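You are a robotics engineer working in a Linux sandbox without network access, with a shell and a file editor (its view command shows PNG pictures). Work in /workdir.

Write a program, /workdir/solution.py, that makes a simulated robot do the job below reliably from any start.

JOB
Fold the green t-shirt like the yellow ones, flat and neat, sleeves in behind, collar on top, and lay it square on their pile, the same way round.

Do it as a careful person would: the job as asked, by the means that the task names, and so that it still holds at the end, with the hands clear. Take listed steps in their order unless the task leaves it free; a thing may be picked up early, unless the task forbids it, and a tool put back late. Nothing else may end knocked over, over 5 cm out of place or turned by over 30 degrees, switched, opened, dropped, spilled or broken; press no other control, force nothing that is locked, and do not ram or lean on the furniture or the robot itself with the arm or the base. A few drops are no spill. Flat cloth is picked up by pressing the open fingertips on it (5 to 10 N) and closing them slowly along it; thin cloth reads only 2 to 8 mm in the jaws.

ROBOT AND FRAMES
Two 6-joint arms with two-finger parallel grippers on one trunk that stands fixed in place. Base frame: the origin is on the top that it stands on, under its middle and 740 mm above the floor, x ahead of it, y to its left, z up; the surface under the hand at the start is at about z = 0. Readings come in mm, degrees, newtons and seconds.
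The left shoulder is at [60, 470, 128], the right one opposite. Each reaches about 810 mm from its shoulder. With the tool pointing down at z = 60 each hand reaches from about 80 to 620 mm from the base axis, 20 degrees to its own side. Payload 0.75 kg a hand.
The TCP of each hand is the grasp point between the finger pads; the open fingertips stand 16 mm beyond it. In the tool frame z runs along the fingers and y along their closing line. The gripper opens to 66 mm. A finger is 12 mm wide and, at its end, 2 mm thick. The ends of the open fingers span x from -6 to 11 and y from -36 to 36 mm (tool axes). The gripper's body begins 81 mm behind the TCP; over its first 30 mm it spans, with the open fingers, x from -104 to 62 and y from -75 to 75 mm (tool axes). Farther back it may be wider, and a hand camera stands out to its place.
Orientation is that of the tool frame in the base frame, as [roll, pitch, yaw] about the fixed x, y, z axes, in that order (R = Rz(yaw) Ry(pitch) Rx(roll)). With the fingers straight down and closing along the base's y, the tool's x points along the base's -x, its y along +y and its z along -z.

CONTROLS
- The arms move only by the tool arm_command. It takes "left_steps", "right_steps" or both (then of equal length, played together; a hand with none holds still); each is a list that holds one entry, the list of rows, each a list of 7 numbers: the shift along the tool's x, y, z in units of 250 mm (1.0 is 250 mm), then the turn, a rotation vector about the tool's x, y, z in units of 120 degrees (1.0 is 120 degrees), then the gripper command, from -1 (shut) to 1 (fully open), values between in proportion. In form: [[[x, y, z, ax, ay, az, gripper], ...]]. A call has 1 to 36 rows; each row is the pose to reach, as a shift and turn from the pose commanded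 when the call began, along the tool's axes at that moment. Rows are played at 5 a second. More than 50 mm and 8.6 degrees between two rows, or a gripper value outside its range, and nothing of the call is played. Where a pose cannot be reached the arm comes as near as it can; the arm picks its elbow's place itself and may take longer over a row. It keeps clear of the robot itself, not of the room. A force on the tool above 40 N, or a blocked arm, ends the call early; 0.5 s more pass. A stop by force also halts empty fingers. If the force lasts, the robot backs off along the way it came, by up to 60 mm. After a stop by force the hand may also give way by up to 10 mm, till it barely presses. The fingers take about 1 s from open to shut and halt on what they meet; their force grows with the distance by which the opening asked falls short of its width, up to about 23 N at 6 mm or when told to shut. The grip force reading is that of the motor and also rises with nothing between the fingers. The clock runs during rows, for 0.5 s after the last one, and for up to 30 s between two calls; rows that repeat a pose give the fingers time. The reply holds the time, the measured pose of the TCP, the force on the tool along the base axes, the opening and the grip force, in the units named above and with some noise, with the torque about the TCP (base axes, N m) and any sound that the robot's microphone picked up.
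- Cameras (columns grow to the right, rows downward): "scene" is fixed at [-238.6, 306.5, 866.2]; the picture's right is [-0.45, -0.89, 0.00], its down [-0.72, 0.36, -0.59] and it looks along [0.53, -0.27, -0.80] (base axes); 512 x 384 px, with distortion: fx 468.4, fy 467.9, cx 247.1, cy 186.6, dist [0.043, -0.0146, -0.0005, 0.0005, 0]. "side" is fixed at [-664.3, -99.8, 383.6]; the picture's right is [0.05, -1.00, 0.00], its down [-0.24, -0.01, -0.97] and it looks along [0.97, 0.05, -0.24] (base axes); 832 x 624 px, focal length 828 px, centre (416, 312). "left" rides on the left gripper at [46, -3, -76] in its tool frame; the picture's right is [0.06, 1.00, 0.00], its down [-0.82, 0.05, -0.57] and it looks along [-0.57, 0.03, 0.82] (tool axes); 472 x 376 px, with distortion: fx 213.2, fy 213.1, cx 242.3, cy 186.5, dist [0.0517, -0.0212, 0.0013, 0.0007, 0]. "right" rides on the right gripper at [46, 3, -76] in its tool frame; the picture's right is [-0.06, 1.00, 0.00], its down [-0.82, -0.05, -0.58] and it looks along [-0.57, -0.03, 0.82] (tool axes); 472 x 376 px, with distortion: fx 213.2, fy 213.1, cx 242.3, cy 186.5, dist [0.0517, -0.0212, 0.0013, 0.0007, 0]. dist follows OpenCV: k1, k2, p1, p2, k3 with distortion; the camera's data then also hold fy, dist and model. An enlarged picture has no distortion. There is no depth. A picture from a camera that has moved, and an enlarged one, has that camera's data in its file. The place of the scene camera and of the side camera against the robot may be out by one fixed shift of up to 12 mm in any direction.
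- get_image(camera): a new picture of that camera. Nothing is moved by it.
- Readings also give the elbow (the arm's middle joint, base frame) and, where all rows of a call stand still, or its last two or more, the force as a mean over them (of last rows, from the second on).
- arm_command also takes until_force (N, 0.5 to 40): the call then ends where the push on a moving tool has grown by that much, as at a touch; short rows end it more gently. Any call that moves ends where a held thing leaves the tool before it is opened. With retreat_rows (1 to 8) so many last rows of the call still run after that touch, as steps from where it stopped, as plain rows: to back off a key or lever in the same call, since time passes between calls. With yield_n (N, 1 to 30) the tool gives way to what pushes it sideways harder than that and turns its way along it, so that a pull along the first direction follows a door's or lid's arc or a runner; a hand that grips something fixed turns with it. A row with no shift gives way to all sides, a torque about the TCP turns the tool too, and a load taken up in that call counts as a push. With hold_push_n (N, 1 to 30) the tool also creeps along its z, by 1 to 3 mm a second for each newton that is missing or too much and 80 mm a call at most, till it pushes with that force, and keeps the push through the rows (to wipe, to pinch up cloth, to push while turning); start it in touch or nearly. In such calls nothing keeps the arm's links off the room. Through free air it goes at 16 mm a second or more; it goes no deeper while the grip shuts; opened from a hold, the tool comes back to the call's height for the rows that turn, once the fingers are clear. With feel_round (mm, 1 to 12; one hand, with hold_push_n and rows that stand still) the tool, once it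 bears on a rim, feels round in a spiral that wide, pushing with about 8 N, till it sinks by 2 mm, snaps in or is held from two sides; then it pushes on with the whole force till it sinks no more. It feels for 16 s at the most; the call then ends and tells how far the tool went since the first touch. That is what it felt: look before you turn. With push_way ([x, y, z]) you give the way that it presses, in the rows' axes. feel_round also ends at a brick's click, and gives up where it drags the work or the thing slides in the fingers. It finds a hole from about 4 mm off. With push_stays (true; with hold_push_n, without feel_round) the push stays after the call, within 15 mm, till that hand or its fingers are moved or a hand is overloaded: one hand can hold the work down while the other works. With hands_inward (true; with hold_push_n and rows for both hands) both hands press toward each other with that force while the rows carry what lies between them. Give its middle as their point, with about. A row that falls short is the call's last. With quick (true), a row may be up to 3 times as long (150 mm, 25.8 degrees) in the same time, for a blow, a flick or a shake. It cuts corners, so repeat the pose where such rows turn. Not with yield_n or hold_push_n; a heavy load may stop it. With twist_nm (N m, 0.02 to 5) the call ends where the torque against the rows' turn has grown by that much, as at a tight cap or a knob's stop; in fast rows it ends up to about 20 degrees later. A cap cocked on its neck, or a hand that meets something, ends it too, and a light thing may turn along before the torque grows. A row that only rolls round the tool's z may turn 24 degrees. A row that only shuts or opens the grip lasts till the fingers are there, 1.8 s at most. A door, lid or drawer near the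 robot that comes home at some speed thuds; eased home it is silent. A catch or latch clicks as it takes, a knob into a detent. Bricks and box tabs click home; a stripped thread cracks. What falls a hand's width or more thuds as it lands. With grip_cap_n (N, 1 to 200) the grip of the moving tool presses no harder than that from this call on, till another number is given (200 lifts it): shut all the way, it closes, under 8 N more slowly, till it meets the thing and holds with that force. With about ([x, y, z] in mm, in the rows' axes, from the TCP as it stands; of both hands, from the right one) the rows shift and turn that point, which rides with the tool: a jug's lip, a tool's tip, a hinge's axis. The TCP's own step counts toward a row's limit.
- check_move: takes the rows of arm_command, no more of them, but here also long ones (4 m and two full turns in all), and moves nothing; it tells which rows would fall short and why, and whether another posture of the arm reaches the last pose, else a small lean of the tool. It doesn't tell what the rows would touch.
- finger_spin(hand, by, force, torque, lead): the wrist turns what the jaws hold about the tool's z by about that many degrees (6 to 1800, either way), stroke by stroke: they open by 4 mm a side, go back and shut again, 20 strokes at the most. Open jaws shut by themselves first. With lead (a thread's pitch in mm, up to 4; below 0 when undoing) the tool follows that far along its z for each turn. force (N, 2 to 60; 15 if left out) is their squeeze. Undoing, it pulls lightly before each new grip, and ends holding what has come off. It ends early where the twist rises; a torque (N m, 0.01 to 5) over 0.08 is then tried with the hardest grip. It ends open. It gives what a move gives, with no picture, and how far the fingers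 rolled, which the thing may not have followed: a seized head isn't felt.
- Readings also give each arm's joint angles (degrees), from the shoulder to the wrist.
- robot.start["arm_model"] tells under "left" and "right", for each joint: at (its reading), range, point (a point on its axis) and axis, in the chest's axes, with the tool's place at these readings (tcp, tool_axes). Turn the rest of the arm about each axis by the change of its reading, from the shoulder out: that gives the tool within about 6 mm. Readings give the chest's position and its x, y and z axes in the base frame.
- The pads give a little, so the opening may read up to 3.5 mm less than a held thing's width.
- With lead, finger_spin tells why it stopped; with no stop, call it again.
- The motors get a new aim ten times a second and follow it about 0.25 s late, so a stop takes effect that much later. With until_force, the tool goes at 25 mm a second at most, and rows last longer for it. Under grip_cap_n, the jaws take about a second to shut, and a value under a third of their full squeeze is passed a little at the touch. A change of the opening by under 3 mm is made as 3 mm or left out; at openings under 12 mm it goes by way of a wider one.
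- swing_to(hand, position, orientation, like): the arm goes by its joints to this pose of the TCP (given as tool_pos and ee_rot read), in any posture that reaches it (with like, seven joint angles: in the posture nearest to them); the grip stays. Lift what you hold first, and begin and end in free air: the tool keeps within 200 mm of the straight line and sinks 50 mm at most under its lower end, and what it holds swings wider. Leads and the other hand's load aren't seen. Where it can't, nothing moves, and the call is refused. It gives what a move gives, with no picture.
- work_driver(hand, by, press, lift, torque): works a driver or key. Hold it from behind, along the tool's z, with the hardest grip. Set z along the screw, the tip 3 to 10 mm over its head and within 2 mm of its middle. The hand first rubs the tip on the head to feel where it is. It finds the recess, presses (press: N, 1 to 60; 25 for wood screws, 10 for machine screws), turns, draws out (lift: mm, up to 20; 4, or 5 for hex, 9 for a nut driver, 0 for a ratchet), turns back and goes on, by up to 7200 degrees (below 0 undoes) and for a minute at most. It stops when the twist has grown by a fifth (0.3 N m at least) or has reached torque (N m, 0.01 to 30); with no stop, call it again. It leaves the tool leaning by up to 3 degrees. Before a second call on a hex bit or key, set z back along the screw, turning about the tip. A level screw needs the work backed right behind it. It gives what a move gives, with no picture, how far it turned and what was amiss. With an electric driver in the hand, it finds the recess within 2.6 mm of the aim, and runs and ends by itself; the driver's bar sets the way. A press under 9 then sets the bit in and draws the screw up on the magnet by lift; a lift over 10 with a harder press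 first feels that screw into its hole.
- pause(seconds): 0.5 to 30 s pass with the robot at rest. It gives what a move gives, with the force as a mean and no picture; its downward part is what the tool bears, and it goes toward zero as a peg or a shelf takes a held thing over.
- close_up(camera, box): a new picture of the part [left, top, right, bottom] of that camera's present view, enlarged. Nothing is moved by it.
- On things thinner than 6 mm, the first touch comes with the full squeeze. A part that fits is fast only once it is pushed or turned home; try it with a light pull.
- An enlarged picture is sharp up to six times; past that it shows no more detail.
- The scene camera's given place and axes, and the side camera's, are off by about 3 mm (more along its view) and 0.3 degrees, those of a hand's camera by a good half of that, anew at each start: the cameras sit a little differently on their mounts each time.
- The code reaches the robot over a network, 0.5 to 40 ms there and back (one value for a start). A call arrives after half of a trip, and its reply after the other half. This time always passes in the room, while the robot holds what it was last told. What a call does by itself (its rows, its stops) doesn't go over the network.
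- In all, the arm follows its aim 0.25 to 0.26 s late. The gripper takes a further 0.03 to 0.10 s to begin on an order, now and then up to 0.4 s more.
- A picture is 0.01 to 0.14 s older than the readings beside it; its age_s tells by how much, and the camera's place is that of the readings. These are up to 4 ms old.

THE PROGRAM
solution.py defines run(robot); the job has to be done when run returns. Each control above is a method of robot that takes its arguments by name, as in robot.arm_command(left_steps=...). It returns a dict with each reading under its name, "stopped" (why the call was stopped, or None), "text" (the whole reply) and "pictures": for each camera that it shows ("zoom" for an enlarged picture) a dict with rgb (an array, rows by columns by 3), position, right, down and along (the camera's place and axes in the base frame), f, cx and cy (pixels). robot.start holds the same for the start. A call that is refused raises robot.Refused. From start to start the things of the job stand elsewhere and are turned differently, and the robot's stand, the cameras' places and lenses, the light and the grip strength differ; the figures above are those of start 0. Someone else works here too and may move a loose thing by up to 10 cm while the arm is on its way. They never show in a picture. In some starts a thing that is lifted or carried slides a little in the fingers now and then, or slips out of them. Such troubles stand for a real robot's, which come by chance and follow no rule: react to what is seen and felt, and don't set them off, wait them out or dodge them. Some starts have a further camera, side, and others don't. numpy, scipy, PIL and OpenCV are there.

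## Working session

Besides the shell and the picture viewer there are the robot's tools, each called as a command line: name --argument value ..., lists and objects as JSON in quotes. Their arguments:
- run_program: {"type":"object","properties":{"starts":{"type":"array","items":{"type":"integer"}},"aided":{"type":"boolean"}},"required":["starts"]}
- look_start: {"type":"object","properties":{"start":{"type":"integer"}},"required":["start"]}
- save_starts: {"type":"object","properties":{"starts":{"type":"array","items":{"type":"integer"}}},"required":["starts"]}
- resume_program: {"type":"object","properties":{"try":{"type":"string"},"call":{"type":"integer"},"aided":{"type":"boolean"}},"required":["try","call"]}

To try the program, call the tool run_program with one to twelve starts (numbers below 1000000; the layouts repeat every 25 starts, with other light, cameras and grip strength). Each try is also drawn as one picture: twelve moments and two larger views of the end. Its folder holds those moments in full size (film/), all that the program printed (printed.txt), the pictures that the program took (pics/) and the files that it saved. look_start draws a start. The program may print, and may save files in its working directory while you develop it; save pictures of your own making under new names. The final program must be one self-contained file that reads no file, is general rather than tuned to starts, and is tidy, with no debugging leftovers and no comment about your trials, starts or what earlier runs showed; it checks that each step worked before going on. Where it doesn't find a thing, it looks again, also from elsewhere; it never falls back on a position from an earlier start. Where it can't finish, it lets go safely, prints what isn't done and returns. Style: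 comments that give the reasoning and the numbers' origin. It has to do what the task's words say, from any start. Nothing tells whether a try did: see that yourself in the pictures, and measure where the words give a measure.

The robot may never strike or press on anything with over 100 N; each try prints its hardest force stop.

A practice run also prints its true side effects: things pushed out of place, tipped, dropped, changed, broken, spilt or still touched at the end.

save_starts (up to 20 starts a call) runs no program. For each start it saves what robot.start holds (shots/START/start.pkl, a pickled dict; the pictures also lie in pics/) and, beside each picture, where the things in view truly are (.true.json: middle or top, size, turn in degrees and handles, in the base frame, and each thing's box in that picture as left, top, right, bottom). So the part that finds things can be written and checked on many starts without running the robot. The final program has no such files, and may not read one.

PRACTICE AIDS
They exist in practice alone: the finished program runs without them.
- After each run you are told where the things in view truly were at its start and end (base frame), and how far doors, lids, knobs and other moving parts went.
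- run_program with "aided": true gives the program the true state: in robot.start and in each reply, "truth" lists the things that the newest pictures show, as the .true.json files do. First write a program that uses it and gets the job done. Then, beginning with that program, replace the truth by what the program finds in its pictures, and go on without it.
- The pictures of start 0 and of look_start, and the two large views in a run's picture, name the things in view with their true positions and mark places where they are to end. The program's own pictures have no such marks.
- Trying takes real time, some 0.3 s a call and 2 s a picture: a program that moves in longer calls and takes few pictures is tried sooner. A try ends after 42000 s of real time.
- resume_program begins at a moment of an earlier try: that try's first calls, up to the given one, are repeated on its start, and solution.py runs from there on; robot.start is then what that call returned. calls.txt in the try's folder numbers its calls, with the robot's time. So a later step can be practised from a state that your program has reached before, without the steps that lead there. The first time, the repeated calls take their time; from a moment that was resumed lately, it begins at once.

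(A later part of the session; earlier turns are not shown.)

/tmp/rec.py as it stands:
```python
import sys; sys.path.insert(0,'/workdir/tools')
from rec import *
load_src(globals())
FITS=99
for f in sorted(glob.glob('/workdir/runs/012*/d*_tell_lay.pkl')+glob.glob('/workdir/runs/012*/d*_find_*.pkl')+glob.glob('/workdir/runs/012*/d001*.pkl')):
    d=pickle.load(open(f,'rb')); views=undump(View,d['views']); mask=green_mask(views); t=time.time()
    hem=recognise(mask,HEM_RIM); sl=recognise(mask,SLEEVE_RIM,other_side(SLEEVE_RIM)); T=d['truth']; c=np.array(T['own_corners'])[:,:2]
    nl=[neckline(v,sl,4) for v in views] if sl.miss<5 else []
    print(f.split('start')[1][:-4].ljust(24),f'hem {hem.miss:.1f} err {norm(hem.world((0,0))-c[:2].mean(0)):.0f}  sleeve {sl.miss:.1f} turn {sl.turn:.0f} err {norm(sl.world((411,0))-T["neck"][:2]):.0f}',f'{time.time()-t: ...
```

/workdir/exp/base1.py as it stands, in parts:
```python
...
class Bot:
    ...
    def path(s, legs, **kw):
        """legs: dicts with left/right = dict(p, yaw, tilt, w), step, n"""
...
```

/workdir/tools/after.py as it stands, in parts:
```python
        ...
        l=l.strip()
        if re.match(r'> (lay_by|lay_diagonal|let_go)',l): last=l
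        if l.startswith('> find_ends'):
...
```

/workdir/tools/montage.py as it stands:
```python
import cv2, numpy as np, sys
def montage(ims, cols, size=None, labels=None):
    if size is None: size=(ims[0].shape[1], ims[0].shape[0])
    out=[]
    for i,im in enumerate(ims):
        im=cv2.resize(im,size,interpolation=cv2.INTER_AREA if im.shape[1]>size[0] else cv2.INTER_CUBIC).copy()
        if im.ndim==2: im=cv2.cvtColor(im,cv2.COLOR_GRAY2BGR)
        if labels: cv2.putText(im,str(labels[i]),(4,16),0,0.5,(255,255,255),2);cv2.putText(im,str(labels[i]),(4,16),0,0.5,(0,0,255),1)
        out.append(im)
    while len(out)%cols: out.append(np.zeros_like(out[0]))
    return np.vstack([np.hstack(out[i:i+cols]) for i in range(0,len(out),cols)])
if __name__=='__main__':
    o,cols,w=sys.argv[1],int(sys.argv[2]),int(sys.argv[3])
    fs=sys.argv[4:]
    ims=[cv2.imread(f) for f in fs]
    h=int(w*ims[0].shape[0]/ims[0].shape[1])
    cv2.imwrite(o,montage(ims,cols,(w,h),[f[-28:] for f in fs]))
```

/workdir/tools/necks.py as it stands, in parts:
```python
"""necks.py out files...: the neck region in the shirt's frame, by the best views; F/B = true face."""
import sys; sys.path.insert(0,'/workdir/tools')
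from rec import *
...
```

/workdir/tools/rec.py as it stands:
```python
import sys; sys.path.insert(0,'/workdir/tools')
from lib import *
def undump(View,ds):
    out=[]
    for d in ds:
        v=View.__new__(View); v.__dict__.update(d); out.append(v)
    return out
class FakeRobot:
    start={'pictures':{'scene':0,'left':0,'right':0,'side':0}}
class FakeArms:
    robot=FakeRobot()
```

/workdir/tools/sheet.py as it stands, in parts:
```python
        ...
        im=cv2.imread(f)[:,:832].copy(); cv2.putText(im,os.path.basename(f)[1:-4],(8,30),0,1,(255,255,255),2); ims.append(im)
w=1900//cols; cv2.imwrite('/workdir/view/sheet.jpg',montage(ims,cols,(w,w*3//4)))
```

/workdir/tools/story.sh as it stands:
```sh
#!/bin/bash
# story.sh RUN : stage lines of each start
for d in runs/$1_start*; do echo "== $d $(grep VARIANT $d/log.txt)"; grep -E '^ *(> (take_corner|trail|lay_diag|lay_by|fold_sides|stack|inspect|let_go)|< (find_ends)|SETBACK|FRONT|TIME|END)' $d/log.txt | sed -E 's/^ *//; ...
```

```bash
cd /workdir; sh tools/story.sh 013 2>&1 | sed 's/take_corner t=[0-9]*|//g; s/trail t=[0-9]*/tr/g; s/lay_diagonal/D/g' ; ls runs/013_start301/d*; BOX="(0,640,-350,380)" python3 tools/top.py view/top.jpg 4 runs/013_start301/d*find_ends.pkl runs/013_start317/d*find_ends.pkl
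```

```text
== runs/013_start300 VARIANT 90.0 0.0 17.0 130.0
ends (-,-)|tr|SETBACK the cloth could not be pinched|let_go t=120|ends (-,-)|tr|tr|tr|SETBACK no two corners of the shirt were found|let_go t=240|ends (-,-)|SETBACK stopped in row 2 (left hand): the force on the tool |let_go t=290|END 295.0 5417.085708141327|
== runs/013_start301 VARIANT 90.0 110.0 17.0 130.0
ends (-,-)|tr|D t=79|ends (-,(141 m2.1))|lay_by374 t=94|ends (-,(160 m4.8))|tr|D t=163|ends ((6 m1.6),-)|lay_by14 t=178|ends ((136 m1.9),(137 m3.4))|lay_by374 t=208|ends (-,(111 m4.6))|tr|D t=269|SETBACK the shirt would not lie flat on its back|let_go t=280|ends (-,-)|tr|D t=323|ends (-,-)|tr|D t=373|ends (-,-)|tr|D t=424|ends (-,-)|tr|TIME UP|END 466.1 8230.934833049774|
== runs/013_start302 VARIANT 0.0 0.0 30.0 130.0
ends (-,-)|tr|D t=79|ends (-,(172 m2.2))|lay_by374 t=96|ends (-,(122 m4.0))|tr|tr|D t=191|ends (-,-)|tr|D t=243|ends (-,(-111 m3.5))|lay_by374 t=257|ends (-,(123 m3.4))|tr|D t=324|SETBACK the shirt would not lie flat on its back|let_go t=335|ends (-,-)|tr|D t=376|ends (-,-)|tr|D t=442|TIME UP|END 450.7 8248.778467655182|
== runs/013_start303 VARIANT 90.0 110.0 30.0 130.0
ends (-,-)|tr|tr|D t=113|ends (-,(-150 m2.8))|lay_by374 t=128|ends (-,-)|tr|D t=197|ends (-,-)|SETBACK the way of a hand is not free|let_go t=221|ends (-,-)|SETBACK the way of a hand is not free|let_go t=239|ends (-,-)|SETBACK the way of a hand is not free|let_go t=256|END 262.2 4692.468609571457|
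== runs/013_start304 VARIANT 90.0 0.0 17.0 115.0
ends (-,-)|tr|tr|D t=105|ends (-,(135 m2.4))|lay_by381 t=120|ends (-,(100 m3.2))|tr|D t=182|ends (-,-)|tr|D t=235|ends (-,(-138 m2.2))|lay_by381 t=253|ends (-,-)|tr|D t=318|SETBACK the shirt would not lie flat on its back|let_go t=328|ends (-,-)|tr|D t=370|ends (-,-)|tr|tr|D t=450|TIME UP|END 459.0 8286.35525894165|
== runs/013_start310 VARIANT 0.0 110.0 17.0 115.0
ends (-,-)|tr|D t=79|ends (-,(174 m1.8))|lay_by381 t=94|SETBACK a hand fell short of its aim|let_go t=102|ends (-,(174 m1.7))|lay_by381 t=108|SETBACK a hand fell short of its aim|let_go t=115|ends (-,(174 m1.7))|lay_by381 t=120|SETBACK a hand fell short of its aim|let_go t=128|END 131.4 2021.6209168434143|
== runs/013_start313 VARIANT 90.0 0.0 30.0 115.0
ends (-,-)|tr|SETBACK the cloth could not be pinched|let_go t=121|ends (-,-)|tr|tr|D t=194|ends ((35 m1.3),-)|lay_by14 t=212|SETBACK the cloth could not be pinched|let_go t=264|ends ((33 m2.0),-)|lay_by14 t=270|SETBACK the cloth could not be pinched|let_go t=322|END 326.8 6570.850529193878|
== runs/013_start314 VARIANT 90.0 110.0 30.0 115.0
ends (-,-)|tr|D t=80|ends (-,(173 m2.0))|lay_by381 t=96|ends (-,-)|tr|D t=161|ends (-,-)|tr|D t=214|ends ((-28 m3.4),-)|lay_by14 t=230|ends (-,(141 m2.1))|lay_by381 t=258|SETBACK the shirt would not lie flat on its back|let_go t=281|ends (-,-)|tr|D t=321|ends (-,(172 m1.5))|lay_by381 t=338|ends (-,-)|tr|D t=400|ends (-,(172 m1.6))|lay_by381 t=418|ends (-,-)|tr|D t=491|TIME UP|END 495.9 8300.530950784683|
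== runs/013_start317 VARIANT 0.0 0.0 17.0 142.0
ends (-,-)|tr|D t=80|ends ((11 m2.1),-)|lay_by14 t=95|ends ((128 m3.8),(128 m3.2))|lay_by369 t=126|ends ((-138 m3.5),-)|lay_by14 t=154|SETBACK the right hand cannot reach [532. 128.   0.]|let_go t=154|ends ((-138 m3.5),-)|lay_by14 t=158|SETBACK the right hand cannot reach [532. 128.   0.]|let_go t=158|ends ((-138 m3.5),-)|lay_by14 t=163|SETBACK the right hand cannot reach [532. 138.   0.]|let_go t=163|END 166.4 3133.789990901947|
== runs/013_start319 VARIANT 90.0 110.0 17.0 142.0
ends (-,-)|tr|tr|D t=103|ends (-,(-139 m1.8))|lay_by369 t=121|ends (-,(108 m4.3))|tr|D t=184|ends (-,(145 m2.6))|lay_by369 t=198|ends (-,-)|tr|tr|tr|D t=325|ends (-,(-133 m2.6))|lay_by369 t=340|SETBACK the shirt would not lie flat on its back|let_go t=363|ends (-,(-39 m4.4))|lay_by369 t=369|ends ((-41 m2.8),(-48 m3.1),True)|FRONT UP True seen True ['s0.07', 'l0.07', 'r0.05', 'l0.07',|fold_sides t=403|TIME UP|END 411.9 8268.646423101425|
== runs/013_start322 VARIANT 90.0 0.0 30.0 142.0
ends (-,-)|tr|SETBACK the cloth could not be pinched|let_go t=131|ends (-,-)|tr|SETBACK a corner of the shirt is not where it should be|let_go t=168|ends (-,-)|tr|SETBACK the right hand cannot reach [234. 299.   0.]|let_go t=204|END 214.5 4570.979311704636|
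== runs/013_start323 VARIANT 0.0 110.0 30.0 142.0
ends (-,-)|tr|D t=77|ends (-,(136 m1.6))|lay_by369 t=93|ends (-,(113 m4.1))|tr|D t=155|ends (-,(134 m2.3))|lay_by369 t=170|ends (-,(163 m4.4))|tr|D t=231|ends ((-61 m4.0),-)|lay_by14 t=247|SETBACK the shirt would not lie flat on its back|let_go t=273|ends ((130 m3.7),(135 m3.3))|lay_by369 t=280|SETBACK stopped in row 5 (left hand): the force on the tool |let_go t=287|ends ((130 m3.4),(136 m3.3))|lay_by369 t=292|ends (-,(100 m4.1))|tr|D t=352|ends (-,-)|tr|D t=401|ends (-,(-138 m1.7))|lay_by369 t=416|ends (-,(154 m4.4))|tr|D t=479|TIME UP|END 493.0 8204.454843759537|
runs/013_start301/d001_get_bearings.pkl
runs/013_start301/d002_find_ends.pkl
runs/013_start301/d004_pinch.pkl
runs/013_start301/d008_pinch.pkl
runs/013_start301/d012_find_ends.pkl
runs/013_start301/d014_pinch.pkl
runs/013_start301/d018_find_ends.pkl
runs/013_start301/d020_pinch.pkl
runs/013_start301/d024_pinch.pkl
runs/013_start301/d028_find_ends.pkl
runs/013_start301/d030_pinch.pkl
runs/013_start301/d034_find_ends.pkl
runs/013_start301/d036_pinch.pkl
runs/013_start301/d040_find_ends.pkl
runs/013_start301/d042_pinch.pkl
runs/013_start301/d046_pinch.pkl
runs/013_start301/d051_find_ends.pkl
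runs/013_start301/d053_pinch.pkl
runs/013_start301/d057_pinch.pkl
runs/013_start301/d061_find_ends.pkl
runs/013_start301/d063_pinch.pkl
runs/013_start301/d067_pinch.pkl
runs/013_start301/d071_find_ends.pkl
runs/013_start301/d073_pinch.pkl
runs/013_start301/d077_pinch.pkl
runs/013_start301/d081_find_ends.pkl
runs/013_start301/d083_pinch.pkl
runs/013_start301/d086_pinch.pkl
```

View /workdir/view/top.jpg

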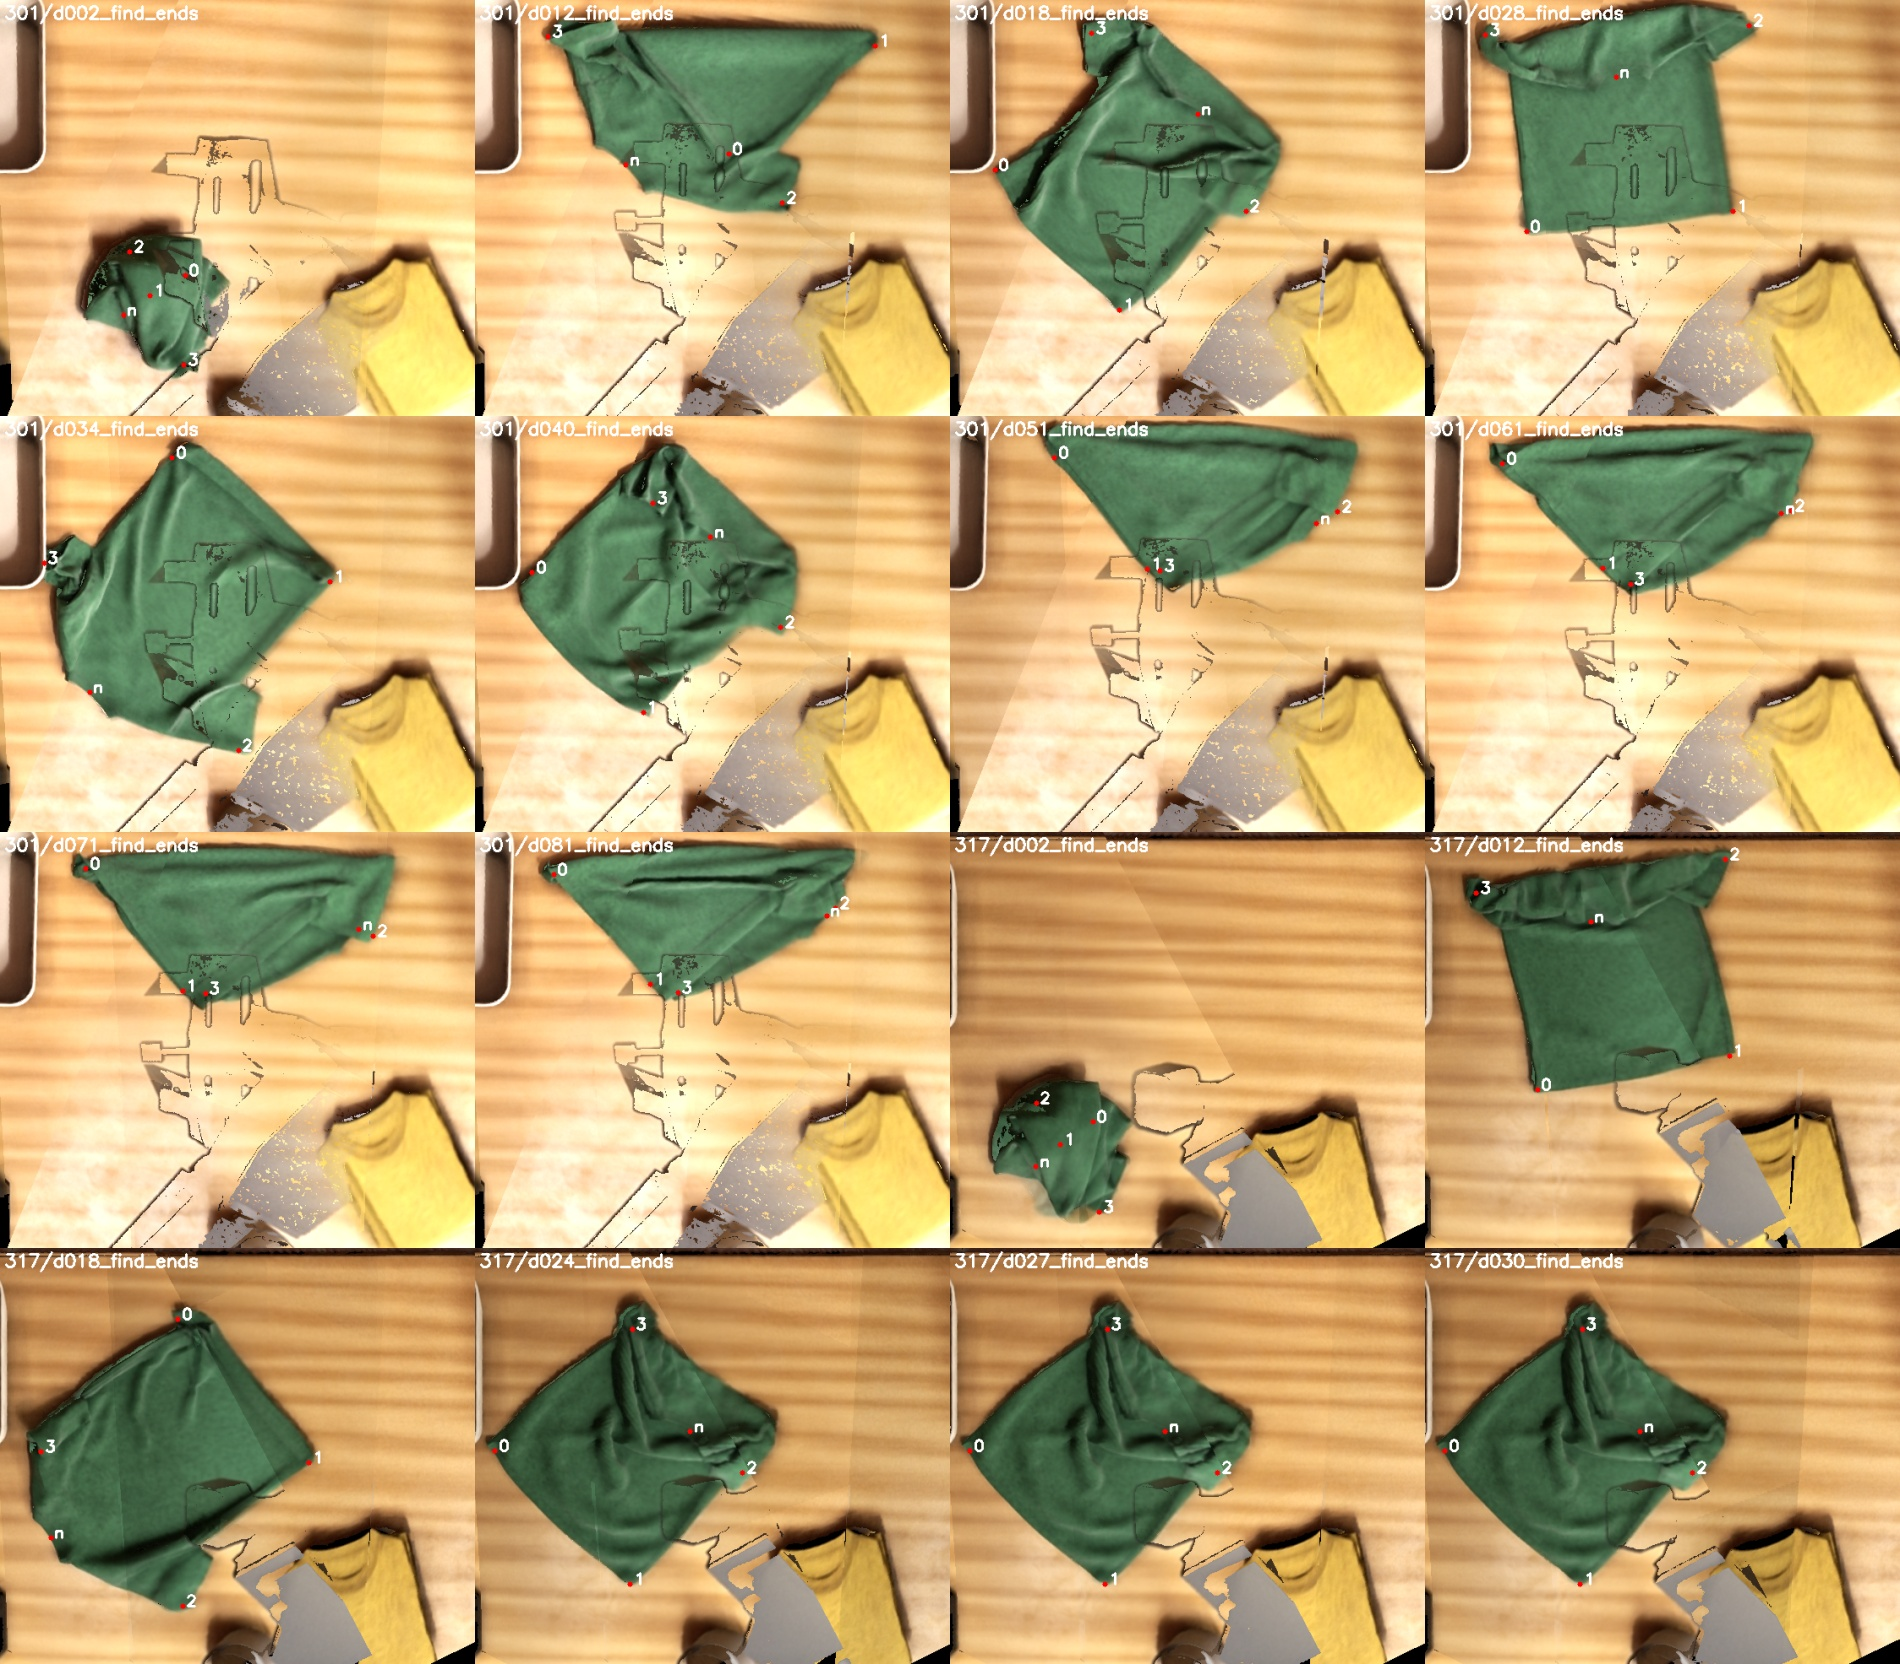

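```bash
cd /workdir; cat tools/nips.py; python3 tools/nips.py 013 | cut -c1-400 | head -70
```

```text
"""nips.py RUN: for each nip, tip height at hover and at touch (calibrated), time, width afterwards"""
import sys,glob,re,numpy as np
num=lambda s:np.array([float(x) for x in re.findall(r'-?\d+\.?\d*',s)])
for d in sorted(glob.glob(f'/workdir/runs/{sys.argv[1]}_start*')):
    L=open(d+'/log.txt').read().split('\n'); out=[]
    for i,l in enumerate(L):
        if '> nip' in l:
            calls=[];tips=None
            for m in L[i+1:i+9]:
                if m.strip().startswith('#'): calls.append(m)
                elif 'TIPS' in m: tips=num(m.split('TIPS')[1]).reshape(2,3); break
            if len(calls)<3 or tips is None: continue
            t=[float(re.search(r't=([\d.]+)',c).group(1)) for c in calls]
            g=lambda c:re.findall(r'([lr]) \[([^\]]*)\] w ([\d.]+) g ([\d.]+) Fz (-?\d+)',c)
            for a,b,c in zip(g(calls[0]),g(calls[1]),g(calls[-1])):
                off=num(c[1])[2]-tips[int(a[0]=='r')][2]
                out.append(f"{a[0]}{'*' if t[-1]-t[1]>4 else ''}{num(a[1])[2]-off:.0f}>{num(b[1])[2]-off:.0f}F{b[4]}:{c[2]}")
    print(d[-3:],' '.join(out))
300 l17>3F14:3.1 r25>9F3:0.0 r26>8F3:0.0 r*27>7F2:0.0 l4>1F14:0.0 l16>2F7:3.5 r30>7F9:3.1 l27>10F2:2.4 r25>5F8:3.1 l20>2F12:0.0 l20>3F6:0.0 l18>1F12:2.4
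301 l17>7F16:2.8 r15>3F11:2.0 l22>3F2:3.2 r18>3F13:2.2 l18>6F5:5.0 r9>3F10:2.8 l21>4F5:3.5 r17>2F10:2.0 l21>3F4:3.8 r15>4F15:2.2 l23>4F4:2.5 r17>3F8:3.0 l16>7F6:2.5 r16>2F8:4.5 l7>3F3:3.5 r18>3F7:3.8 l12>2F5:3.5 r18>3F14:4.5 l8>3F4:3.2
302 l17>3F11:3.0 r26>7F4:2.3 l21>3F16:3.5 r23>6F10:2.3 l17>10F15:4.6 r26>9F5:3.7 l17>8F14:3.5 l23>8F31:3.5 r25>7F3:3.0 l18>4F10:3.0 r21>7F12:2.1 l20>4F12:2.1 r20>8F13:2.8 l21>5F12:2.8 r8>6F10:3.0 l21>6F24:3.9 r27>7F5:0.0 r26>9F2:2.1
303 l*16>3F14:1.8 r*17>1F6:3.6 l*18>7F14:4.6 l*19>4F10:4.0 r*23>3F4:2.9 l21>4F8:3.8 r17>1F6:3.4
304 l18>3F9:1.8 r14>5F15:2.3 l15>0F2:3.1 l22>4F5:2.6 r18>4F14:2.1 l19>2F2:2.3 r9>4F12:3.9 l17>3F11:2.9 r4>3F7:3.1 l7>2F4:3.6 r21>4F6:3.4 l22>6F3:2.3 r18>4F16:2.6 l22>5F6:4.2 r16>4F14:2.6 l23>7F9:3.9 r11>3F9:2.6 l9>0F10:2.9
310 l18>4F12:2.9 r16>5F14:3.6
313 l18>2F5:3.1 r*26>7F2:0.0 r26>7F2:0.0 r27>8F2:0.0 l19>2F5:4.0 r24>11F5:1.9 l22>2F11:2.9 l19>1F6:3.4 r28>8F3:0.0 r*26>5F2:0.0 r25>8F3:0.0 l20>1F4:4.0 r27>7F2:0.0 r24>6F4:0.0 r*25>7F3:0.0
314 l18>5F18:2.0 r16>4F15:2.4 l21>3F9:3.1 r11>2F8:2.2 l17>3F14:2.6 r11>4F12:3.9 l23>4F8:2.6 r15>3F16:3.3 l20>2F10:2.8 r11>7F10:2.8 l19>3F10:2.1 r12>5F10:3.3 l21>4F12:2.8 r8>3F15:3.9 l19>3F7:2.8 r15>6F9:2.8 l22>4F8:2.8 r15>3F15:3.0 l20>3F10:2.4 r13>3F14:3.4 l16>7F18:2.6 r14>7F10:4.4
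317 l17>4F19:2.7 r16>-1F8:3.8 l20>2F9:2.5 r19>1F3:2.1 l21>4F10:3.9 r13>6F10:2.4
319 l20>5F13:1.8 r14>4F8:3.0 l21>5F8:3.0 l19>4F13:2.4 r4>4F13:1.8 l4>4F15:3.3 r15>0F8:3.0 l21>6F12:1.5 r16>2F11:2.1 l18>5F13:4.2 r14>6F8:3.3 l15>3F11:2.4 r12>2F8:3.3 l19>5F11:3.0 r4>4F13:2.1 l12>8F16:3.9 r4>3F7:2.1 l19>4F20:2.7 r17>3F10:3.0
322 l18>1F13:3.0 r*26>7F2:0.0 r*26>7F4:0.0 r*26>8F3:0.0 l13>7F18:4.3 l17>4F10:4.0
323 l18>7F15:2.0 r18>6F15:2.4 l21>6F14:2.7 r17>5F16:2.0 l20>8F16:3.7 r16>5F8:2.4 l15>7F12:2.0 r15>5F16:2.4 l21>4F16:2.4 r13>7F15:4.4 l20>11F18:3.1 r14>8F13:3.7 l22>8F16:2.7 r30>4F7:2.0 l21>3F6:2.0 r23>8F10:3.4 l22>7F8:2.7 r28>9F3:2.0 l21>4F7:2.0 r22>8F10:2.4 l23>6F9:3.1 r25>8F2:3.4
```

```bash
cd /workdir; BOX="(0,660,-350,400)" python3 tools/top.py view/top.jpg 4 runs/013_start319/d*find_ends.pkl runs/013_start323/d0[0-7]*find_ends.pkl
```

```text
(no output)
```

View /workdir/view/top.jpg

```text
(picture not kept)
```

```bash
cd /workdir; grep -H -E "SNAP.*(lay_by|carry)" runs/013_start{301,317,323,314,319}/log.txt | sed -E 's/ +/ /g' | cut -c1-150 | head -50
```

```text
runs/013_start301/log.txt: SNAP 9 carry corners [[147, -16, 175], [173, -231, 365], [214, -93, 76], [175, 266, 371]] neck [184, 142, 155] open 0.2 top
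runs/013_start301/log.txt: SNAP 15 carry corners [[236, 390, 79], [105, 170, 46], [26, 188, 308], [245, 372, 337]] neck [129, 289, 436] open 0.16 top 
runs/013_start301/log.txt: SNAP 16 lay_by corners [[378, 311, 7], [162, 119, 11], [314, -76, 15], [572, 159, 6]] neck [467, 1, 30] open 0.71 top 48.0
runs/013_start301/log.txt: SNAP 25 carry corners [[193, 210, 88], [164, -86, 70], [177, -226, 386], [178, 263, 391]] neck [112, 34, 372] open 0.22 top
runs/013_start301/log.txt: SNAP 31 carry corners [[209, 427, 458], [8, 190, 456], [-31, 215, 124], [219, 445, 162]] neck [128, 325, 54] open 0.15 top 
runs/013_start301/log.txt: SNAP 32 lay_by corners [[578, 120, 15], [372, -122, 16], [124, 13, 7], [409, 312, 22]] neck [212, 243, 2] open 0.83 top 41.
runs/013_start301/log.txt: SNAP 37 carry corners [[342, 367, 83], [169, 181, 31], [36, 177, 285], [212, 371, 332]] neck [119, 303, 411] open 0.19 top 
runs/013_start301/log.txt: SNAP 38 lay_by corners [[399, 292, 2], [183, 121, 4], [310, -89, 13], [503, 102, 11]] neck [455, 8, 22] open 0.7 top 34.0
runs/013_start301/log.txt: SNAP 47 carry corners [[187, 243, 348], [169, 88, 184], [163, -202, 288], [206, 65, 148]] neck [211, -164, 262] open 0.19 t
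runs/013_start301/log.txt: SNAP 58 carry corners [[166, 258, 377], [170, 119, 221], [176, -181, 287], [186, 72, 164]] neck [187, -158, 281] open 0.16 
runs/013_start301/log.txt: SNAP 68 carry corners [[169, 262, 370], [159, 116, 211], [165, -179, 282], [182, 66, 167]] neck [181, -160, 290] open 0.15 
runs/013_start301/log.txt: SNAP 78 carry corners [[168, 270, 386], [157, 117, 213], [190, -184, 307], [193, 69, 179]] neck [198, -158, 297] open 0.2 t
runs/013_start317/log.txt: SNAP 9 carry corners [[153, 184, 87], [118, -98, 78], [124, -201, 364], [125, 279, 383]] neck [112, 16, 353] open 0.17 top 
runs/013_start317/log.txt: SNAP 15 carry corners [[231, 460, 461], [0, 271, 448], [-20, 268, 108], [226, 467, 126]] neck [139, 374, 40] open 0.16 top 
runs/013_start317/log.txt: SNAP 16 lay_by corners [[542, 98, 10], [315, -101, 15], [88, 100, 4], [326, 317, 36]] neck [194, 303, 2] open 0.79 top 48.0
runs/013_start317/log.txt: SNAP 21 carry corners [[222, 431, 95], [69, 186, 47], [-8, 198, 304], [183, 424, 411]] neck [46, 316, 342] open 0.19 top 43
runs/013_start317/log.txt: SNAP 22 lay_by corners [[326, 350, 2], [122, 141, 6], [294, -32, 1], [519, 148, 8]] neck [360, 49, 30] open 0.68 top 54.0
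runs/013_start323/log.txt: SNAP 9 carry corners [[64, 25, 165], [61, -201, 379], [98, -62, 74], [107, 295, 372]] neck [98, 176, 157] open 0.2 top 387.
runs/013_start323/log.txt: SNAP 15 carry corners [[219, 383, 46], [-1, 201, 28], [-35, 179, 303], [219, 414, 337]] neck [56, 315, 418] open 0.15 top 4
runs/013_start323/log.txt: SNAP 16 lay_by corners [[261, 316, 2], [59, 90, 4], [207, -90, 3], [510, 156, 5]] neck [366, 1, 30] open 0.74 top 42.0
runs/013_start323/log.txt: SNAP 25 carry corners [[29, 41, 220], [68, -198, 384], [72, -26, 78], [119, 282, 384]] neck [80, 212, 178] open 0.22 top 39
runs/013_start323/log.txt: SNAP 31 carry corners [[219, 384, 63], [38, 171, 39], [-53, 160, 318], [220, 419, 341]] neck [64, 324, 398] open 0.19 top 4
runs/013_start323/log.txt: SNAP 32 lay_by corners [[256, 315, 2], [68, 86, 2], [243, -81, 1], [479, 155, 4]] neck [375, 5, 35] open 0.74 top 51.0
runs/013_start323/log.txt: SNAP 41 carry corners [[136, 298, 388], [76, 137, 146], [71, -168, 209], [112, 58, 195]] neck [88, -162, 326] open 0.17 top
runs/013_start323/log.txt: SNAP 47 carry corners [[185, 404, 442], [-45, 206, 448], [-64, 206, 113], [104, 423, 158]] neck [70, 324, 61] open 0.15 top
runs/013_start323/log.txt: SNAP 48 lay_by corners [[513, 76, 1], [297, -133, 10], [56, 23, 11], [278, 233, 17]] neck [151, 223, 2] open 0.79 top 44.0
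runs/013_start323/log.txt: SNAP 57 carry corners [[243, 317, 64], [46, 193, 33], [-52, 152, 306], [165, 352, 404]] neck [52, 306, 414] open 0.16 top 4
runs/013_start323/log.txt: SNAP 58 lay_by corners [[315, 270, 2], [67, 138, 10], [192, -90, 2], [468, 32, 11]] neck [355, -2, 23] open 0.7 top 37.0
runs/013_start323/log.txt: SNAP 67 carry corners [[102, 93, 163], [109, 309, 391], [56, 63, 191], [67, -192, 245]] neck [55, -156, 320] open 0.19 top 
runs/013_start323/log.txt: SNAP 77 carry corners [[136, 86, 187], [126, 289, 399], [79, 131, 134], [105, -205, 334]] neck [79, -99, 236] open 0.21 top
runs/013_start323/log.txt: SNAP 83 carry corners [[32, 205, 62], [215, 393, 69], [216, 425, 332], [-80, 177, 362]] neck [62, 306, 434] open 0.15 top 4
runs/013_start323/log.txt: SNAP 84 lay_by corners [[93, 147, 6], [290, 322, 12], [460, 154, 1], [204, -113, 13]] neck [373, 0, 26] open 0.73 top 61.0
runs/013_start323/log.txt: SNAP 93 carry corners [[75, 90, 199], [126, 298, 396], [115, 133, 117], [54, -203, 361]] neck [97, -102, 222] open 0.18 top
runs/013_start314/log.txt: SNAP 9 carry corners [[54, -55, 196], [206, -207, 363], [172, -75, 71], [-34, 205, 377]] neck [12, 106, 141] open 0.23 top 
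runs/013_start314/log.txt: SNAP 15 carry corners [[235, 321, 71], [90, 195, 19], [27, 192, 277], [162, 394, 318]] neck [70, 305, 412] open 0.16 top 43
runs/013_start314/log.txt: SNAP 16 lay_by corners [[269, 289, 2], [137, 143, 2], [352, 21, 17], [470, 199, 13]] neck [462, 72, 28] open 0.7 top 42.0
runs/013_start314/log.txt: SNAP 25 carry corners [[9, 78, 131], [-52, 213, 361], [146, 27, 235], [207, -110, 186]] neck [210, -192, 370] open 0.2 top 
runs/013_start314/log.txt: SNAP 35 carry corners [[2, 78, 130], [-31, 218, 380], [118, 10, 201], [190, -171, 177]] neck [210, -182, 355] open 0.2 top 
runs/013_start314/log.txt: SNAP 41 carry corners [[16, 210, 422], [185, 422, 463], [218, 405, 148], [2, 256, 88]] neck [149, 324, 52] open 0.14 top 47
runs/013_start314/log.txt: SNAP 42 lay_by corners [[413, -81, 17], [579, 154, 15], [363, 286, 1], [138, 27, 15]] neck [196, 253, 5] open 0.8 top 32.0
runs/013_start314/log.txt: SNAP 47 carry corners [[90, 149, 49], [193, 375, 64], [143, 415, 350], [22, 198, 295]] neck [54, 299, 411] open 0.17 top 44
runs/013_start314/log.txt: SNAP 48 lay_by corners [[144, 58, 2], [260, 292, 2], [523, 231, 22], [350, -20, 18]] neck [447, 67, 7] open 0.72 top 37.0
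runs/013_start314/log.txt: SNAP 58 carry corners [[226, -219, 378], [79, -33, 201], [-45, 233, 368], [140, -130, 195]] neck [34, 101, 224] open 0.18 t
runs/013_start314/log.txt: SNAP 64 carry corners [[102, 180, 11], [139, 409, 125], [145, 417, 413], [19, 196, 279]] neck [71, 289, 423] open 0.16 top 
runs/013_start314/log.txt: SNAP 65 lay_by corners [[163, 137, 1], [329, 321, 10], [561, 180, 45], [325, 11, 21]] neck [474, 55, 37] open 0.62 top 50.0
runs/013_start314/log.txt: SNAP 74 carry corners [[223, -214, 386], [73, -29, 170], [-23, 229, 375], [121, -94, 80]] neck [15, 121, 166] open 0.17 top
runs/013_start314/log.txt: SNAP 80 carry corners [[63, 160, 20], [211, 386, 54], [218, 387, 307], [3, 212, 286]] neck [76, 292, 428] open 0.15 top 446
runs/013_start314/log.txt: SNAP 81 lay_by corners [[109, 76, 2], [258, 307, 14], [475, 230, 1], [349, 1, 16]] neck [463, 63, 18] open 0.73 top 41.0
runs/013_start314/log.txt: SNAP 90 carry corners [[-32, 193, 355], [48, 53, 193], [199, -164, 269], [25, 6, 171]] neck [148, -168, 317] open 0.23 top 
runs/013_start319/log.txt: SNAP 15 carry corners [[141, 266, 377], [153, 80, 190], [183, -214, 387], [161, 187, 127]] neck [179, -67, 180] open 0.2 to
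```

```bash
cd /workdir; cat > tools/pick.py <<'E'
"""pick.py cols part RUN/START:n ...: chosen snapshots (part s = scene, d = side, b = both)"""
import sys,glob,cv2,numpy as np
sys.path.insert(0,'/workdir/tools')
from montage import montage
cols=int(sys.argv[1]); part=sys.argv[2]; ims=[]
for a in sys.argv[3:]:
    r,rest=a.split('/'); s,ns=rest.split(':')
    for n in ns.split(','):
        f=glob.glob(f'/workdir/runs/{r}_start{s}/s{int(n):03d}_*.jpg')[0]; im=cv2.imread(f)
        for p in part:
            x=(im[:,:832] if p=='s' else im[:,832:]).copy()
            if x.shape[1]==0: continue
            cv2.putText(x,s+'/'+f.split('/')[-1][1:-4],(8,30),0,1,(255,255,255),2); ims.append(x)
w=1900//cols; cv2.imwrite('/workdir/view/sheet.jpg',montage(ims,cols,(w,w*3//4)))
E
python3 tools/pick.py 4 sd 013/301:25,31,32 013/317:9,15,16 013/323:15,47,48 013/314:41,42
```

```text
(no output)
```

View /workdir/view/sheet.jpg

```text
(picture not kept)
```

```bash
cd /workdir; for s in 303 304 319 317 301 323; do echo == $s; grep -E "SNAP|> trail|< trail" runs/013_start$s/log.txt | sed -E 's/ +/ /g' | cut -c1-170 | head -7; done; python3 tools/pick.py 4 s 013/303:3,5,6,7 013/304:3,5,6,7 013/319:3,5,6,7 013/317:3,5,6,7 013/301:3,5,6,7
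```

```text
== 303
 SNAP 3 nip corners [[34, 171, 3], [-5, 223, 2], [58, 262, 1], [-104, 155, 2]] neck [-40, 259, 2] open 0.22 top 64.0
 > trail (left) t=62 real=922
 SNAP 5 trail corners [[290, -6, 343], [244, 6, 172], [186, -108, 143], [321, 11, 369]] neck [293, -13, 236] open 0.14 top 528.0
 SNAP 6 trail corners [[232, 384, 75], [202, 236, 1], [223, 89, 3], [253, 409, 91]] neck [256, 292, 4] open 0.23 top 263.0
 < trail Lie([248. 12.],90.0,m0.0)
 SNAP 7 nip corners [[237, 380, 73], [202, 236, 1], [213, 82, 11], [258, 406, 89]] neck [256, 292, 4] open 0.22 top 262.0
 SNAP 9 take_far_corners corners [[232, 379, 1], [202, 236, 1], [214, 82, 13], [279, 391, 35]] neck [256, 290, 5] open 0.24 top 87.0
== 304
 SNAP 3 nip corners [[184, 70, 2], [167, 130, 2], [238, 145, 1], [53, 106, 16]] neck [146, 177, 2] open 0.22 top 64.0
 > trail (left) t=61 real=754
 SNAP 5 trail corners [[353, 55, 365], [396, -28, 199], [354, 60, 144], [327, -12, 538]] neck [313, -52, 280] open 0.1 top 546.0
 SNAP 6 trail corners [[71, 294, 95], [227, 155, 2], [196, 197, 3], [80, 235, 255]] neck [117, 140, 29] open 0.16 top 265.0
 < trail Lie([322. 12.],135.0,m0.0)
 SNAP 7 nip corners [[72, 297, 94], [218, 153, 18], [196, 197, 4], [79, 236, 254]] neck [114, 141, 29] open 0.16 top 264.0
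 SNAP 9 take_far_corners corners [[79, 319, 3], [218, 153, 20], [196, 197, 4], [75, 234, 63]] neck [82, 153, 8] open 0.22 top 81.0
== 319
 SNAP 3 nip corners [[239, 186, 2], [209, 241, 2], [277, 271, 1], [101, 192, 22]] neck [180, 283, 2] open 0.22 top 64.0
 > trail (left) t=59 real=498
 SNAP 5 trail corners [[332, -57, 378], [372, 5, 195], [216, -7, 139], [259, 3, 527]] neck [289, -12, 266] open 0.13 top 541.0
 SNAP 6 trail corners [[312, 382, 82], [323, 289, 2], [218, 157, 1], [269, 336, 249]] neck [281, 274, 20] open 0.22 top 263.0
 < trail Lie([262. 28.],90.0,m0.0)
 SNAP 7 nip corners [[316, 380, 80], [323, 289, 2], [216, 157, 28], [268, 338, 248]] neck [280, 275, 19] open 0.22 top 262.0
 SNAP 9 take_far_corners corners [[300, 406, 3], [323, 289, 2], [216, 157, 29], [267, 344, 64]] neck [276, 278, 21] open 0.27 top 81.0
== 317
 SNAP 3 nip corners [[193, 158, 3], [158, 211, 2], [222, 247, 1], [56, 153, 21]] neck [124, 249, 2] open 0.22 top 65.0
 > trail (left) t=60 real=603
 SNAP 5 trail corners [[389, -7, 348], [348, 18, 172], [334, -71, 129], [321, -27, 538]] neck [355, -36, 278] open 0.11 top 545.0
 SNAP 6 trail corners [[338, 112, 45], [343, 121, 2], [336, 43, 4], [240, 313, 260]] neck [271, 191, 42] open 0.25 top 270.0
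 < trail Lie([338. 12.],105.0,m0.0)
 SNAP 7 nip corners [[336, 113, 47], [343, 121, 2], [340, 35, 5], [240, 315, 259]] neck [271, 193, 40] open 0.25 top 269.0
 SNAP 9 carry corners [[153, 184, 87], [118, -98, 78], [124, -201, 364], [125, 279, 383]] neck [112, 16, 353] open 0.17 top 400.0
== 301
 SNAP 3 nip corners [[217, 93, 3], [185, 149, 2], [252, 180, 1], [74, 99, 19]] neck [155, 190, 2] open 0.22 top 65.0
 > trail (left) t=60 real=704
 SNAP 5 trail corners [[328, 4, 190], [354, -33, 41], [335, 63, 66], [329, -10, 532]] neck [310, -19, 283] open 0.13 top 543.0
 SNAP 6 trail corners [[197, 124, 10], [337, -20, 3], [308, 109, 1], [84, 246, 246]] neck [132, 182, 21] open 0.36 top 261.0
 < trail Lie([322. 12.],135.0,m0.0)
 SNAP 7 nip corners [[197, 124, 10], [333, -26, 6], [308, 108, 1], [83, 247, 245]] neck [133, 182, 22] open 0.36 top 260.0
 SNAP 9 carry corners [[147, -16, 175], [173, -231, 365], [214, -93, 76], [175, 266, 371]] neck [184, 142, 155] open 0.2 top 387.0
== 323
 SNAP 3 nip corners [[145, 87, 3], [119, 144, 2], [188, 169, 1], [8, 105, 21]] neck [92, 187, 2] open 0.22 top 65.0
 > trail (left) t=59 real=683
 SNAP 5 trail corners [[320, 13, 187], [345, -35, 36], [293, 65, 65], [330, -10, 531]] neck [305, -26, 284] open 0.14 top 544.0
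 SNAP 6 trail corners [[215, 126, 20], [345, -31, 2], [309, 107, 1], [83, 237, 247]] neck [132, 202, 17] open 0.36 top 262.0
 < trail Lie([315. 12.],135.0,m0.0)
 SNAP 7 nip corners [[215, 126, 21], [341, -36, 17], [309, 107, 1], [83, 237, 247]] neck [133, 202, 17] open 0.35 top 261.0
 SNAP 9 carry corners [[64, 25, 165], [61, -201, 379], [98, -62, 74], [107, 295, 372]] neck [98, 176, 157] open 0.2 top 387.0
```

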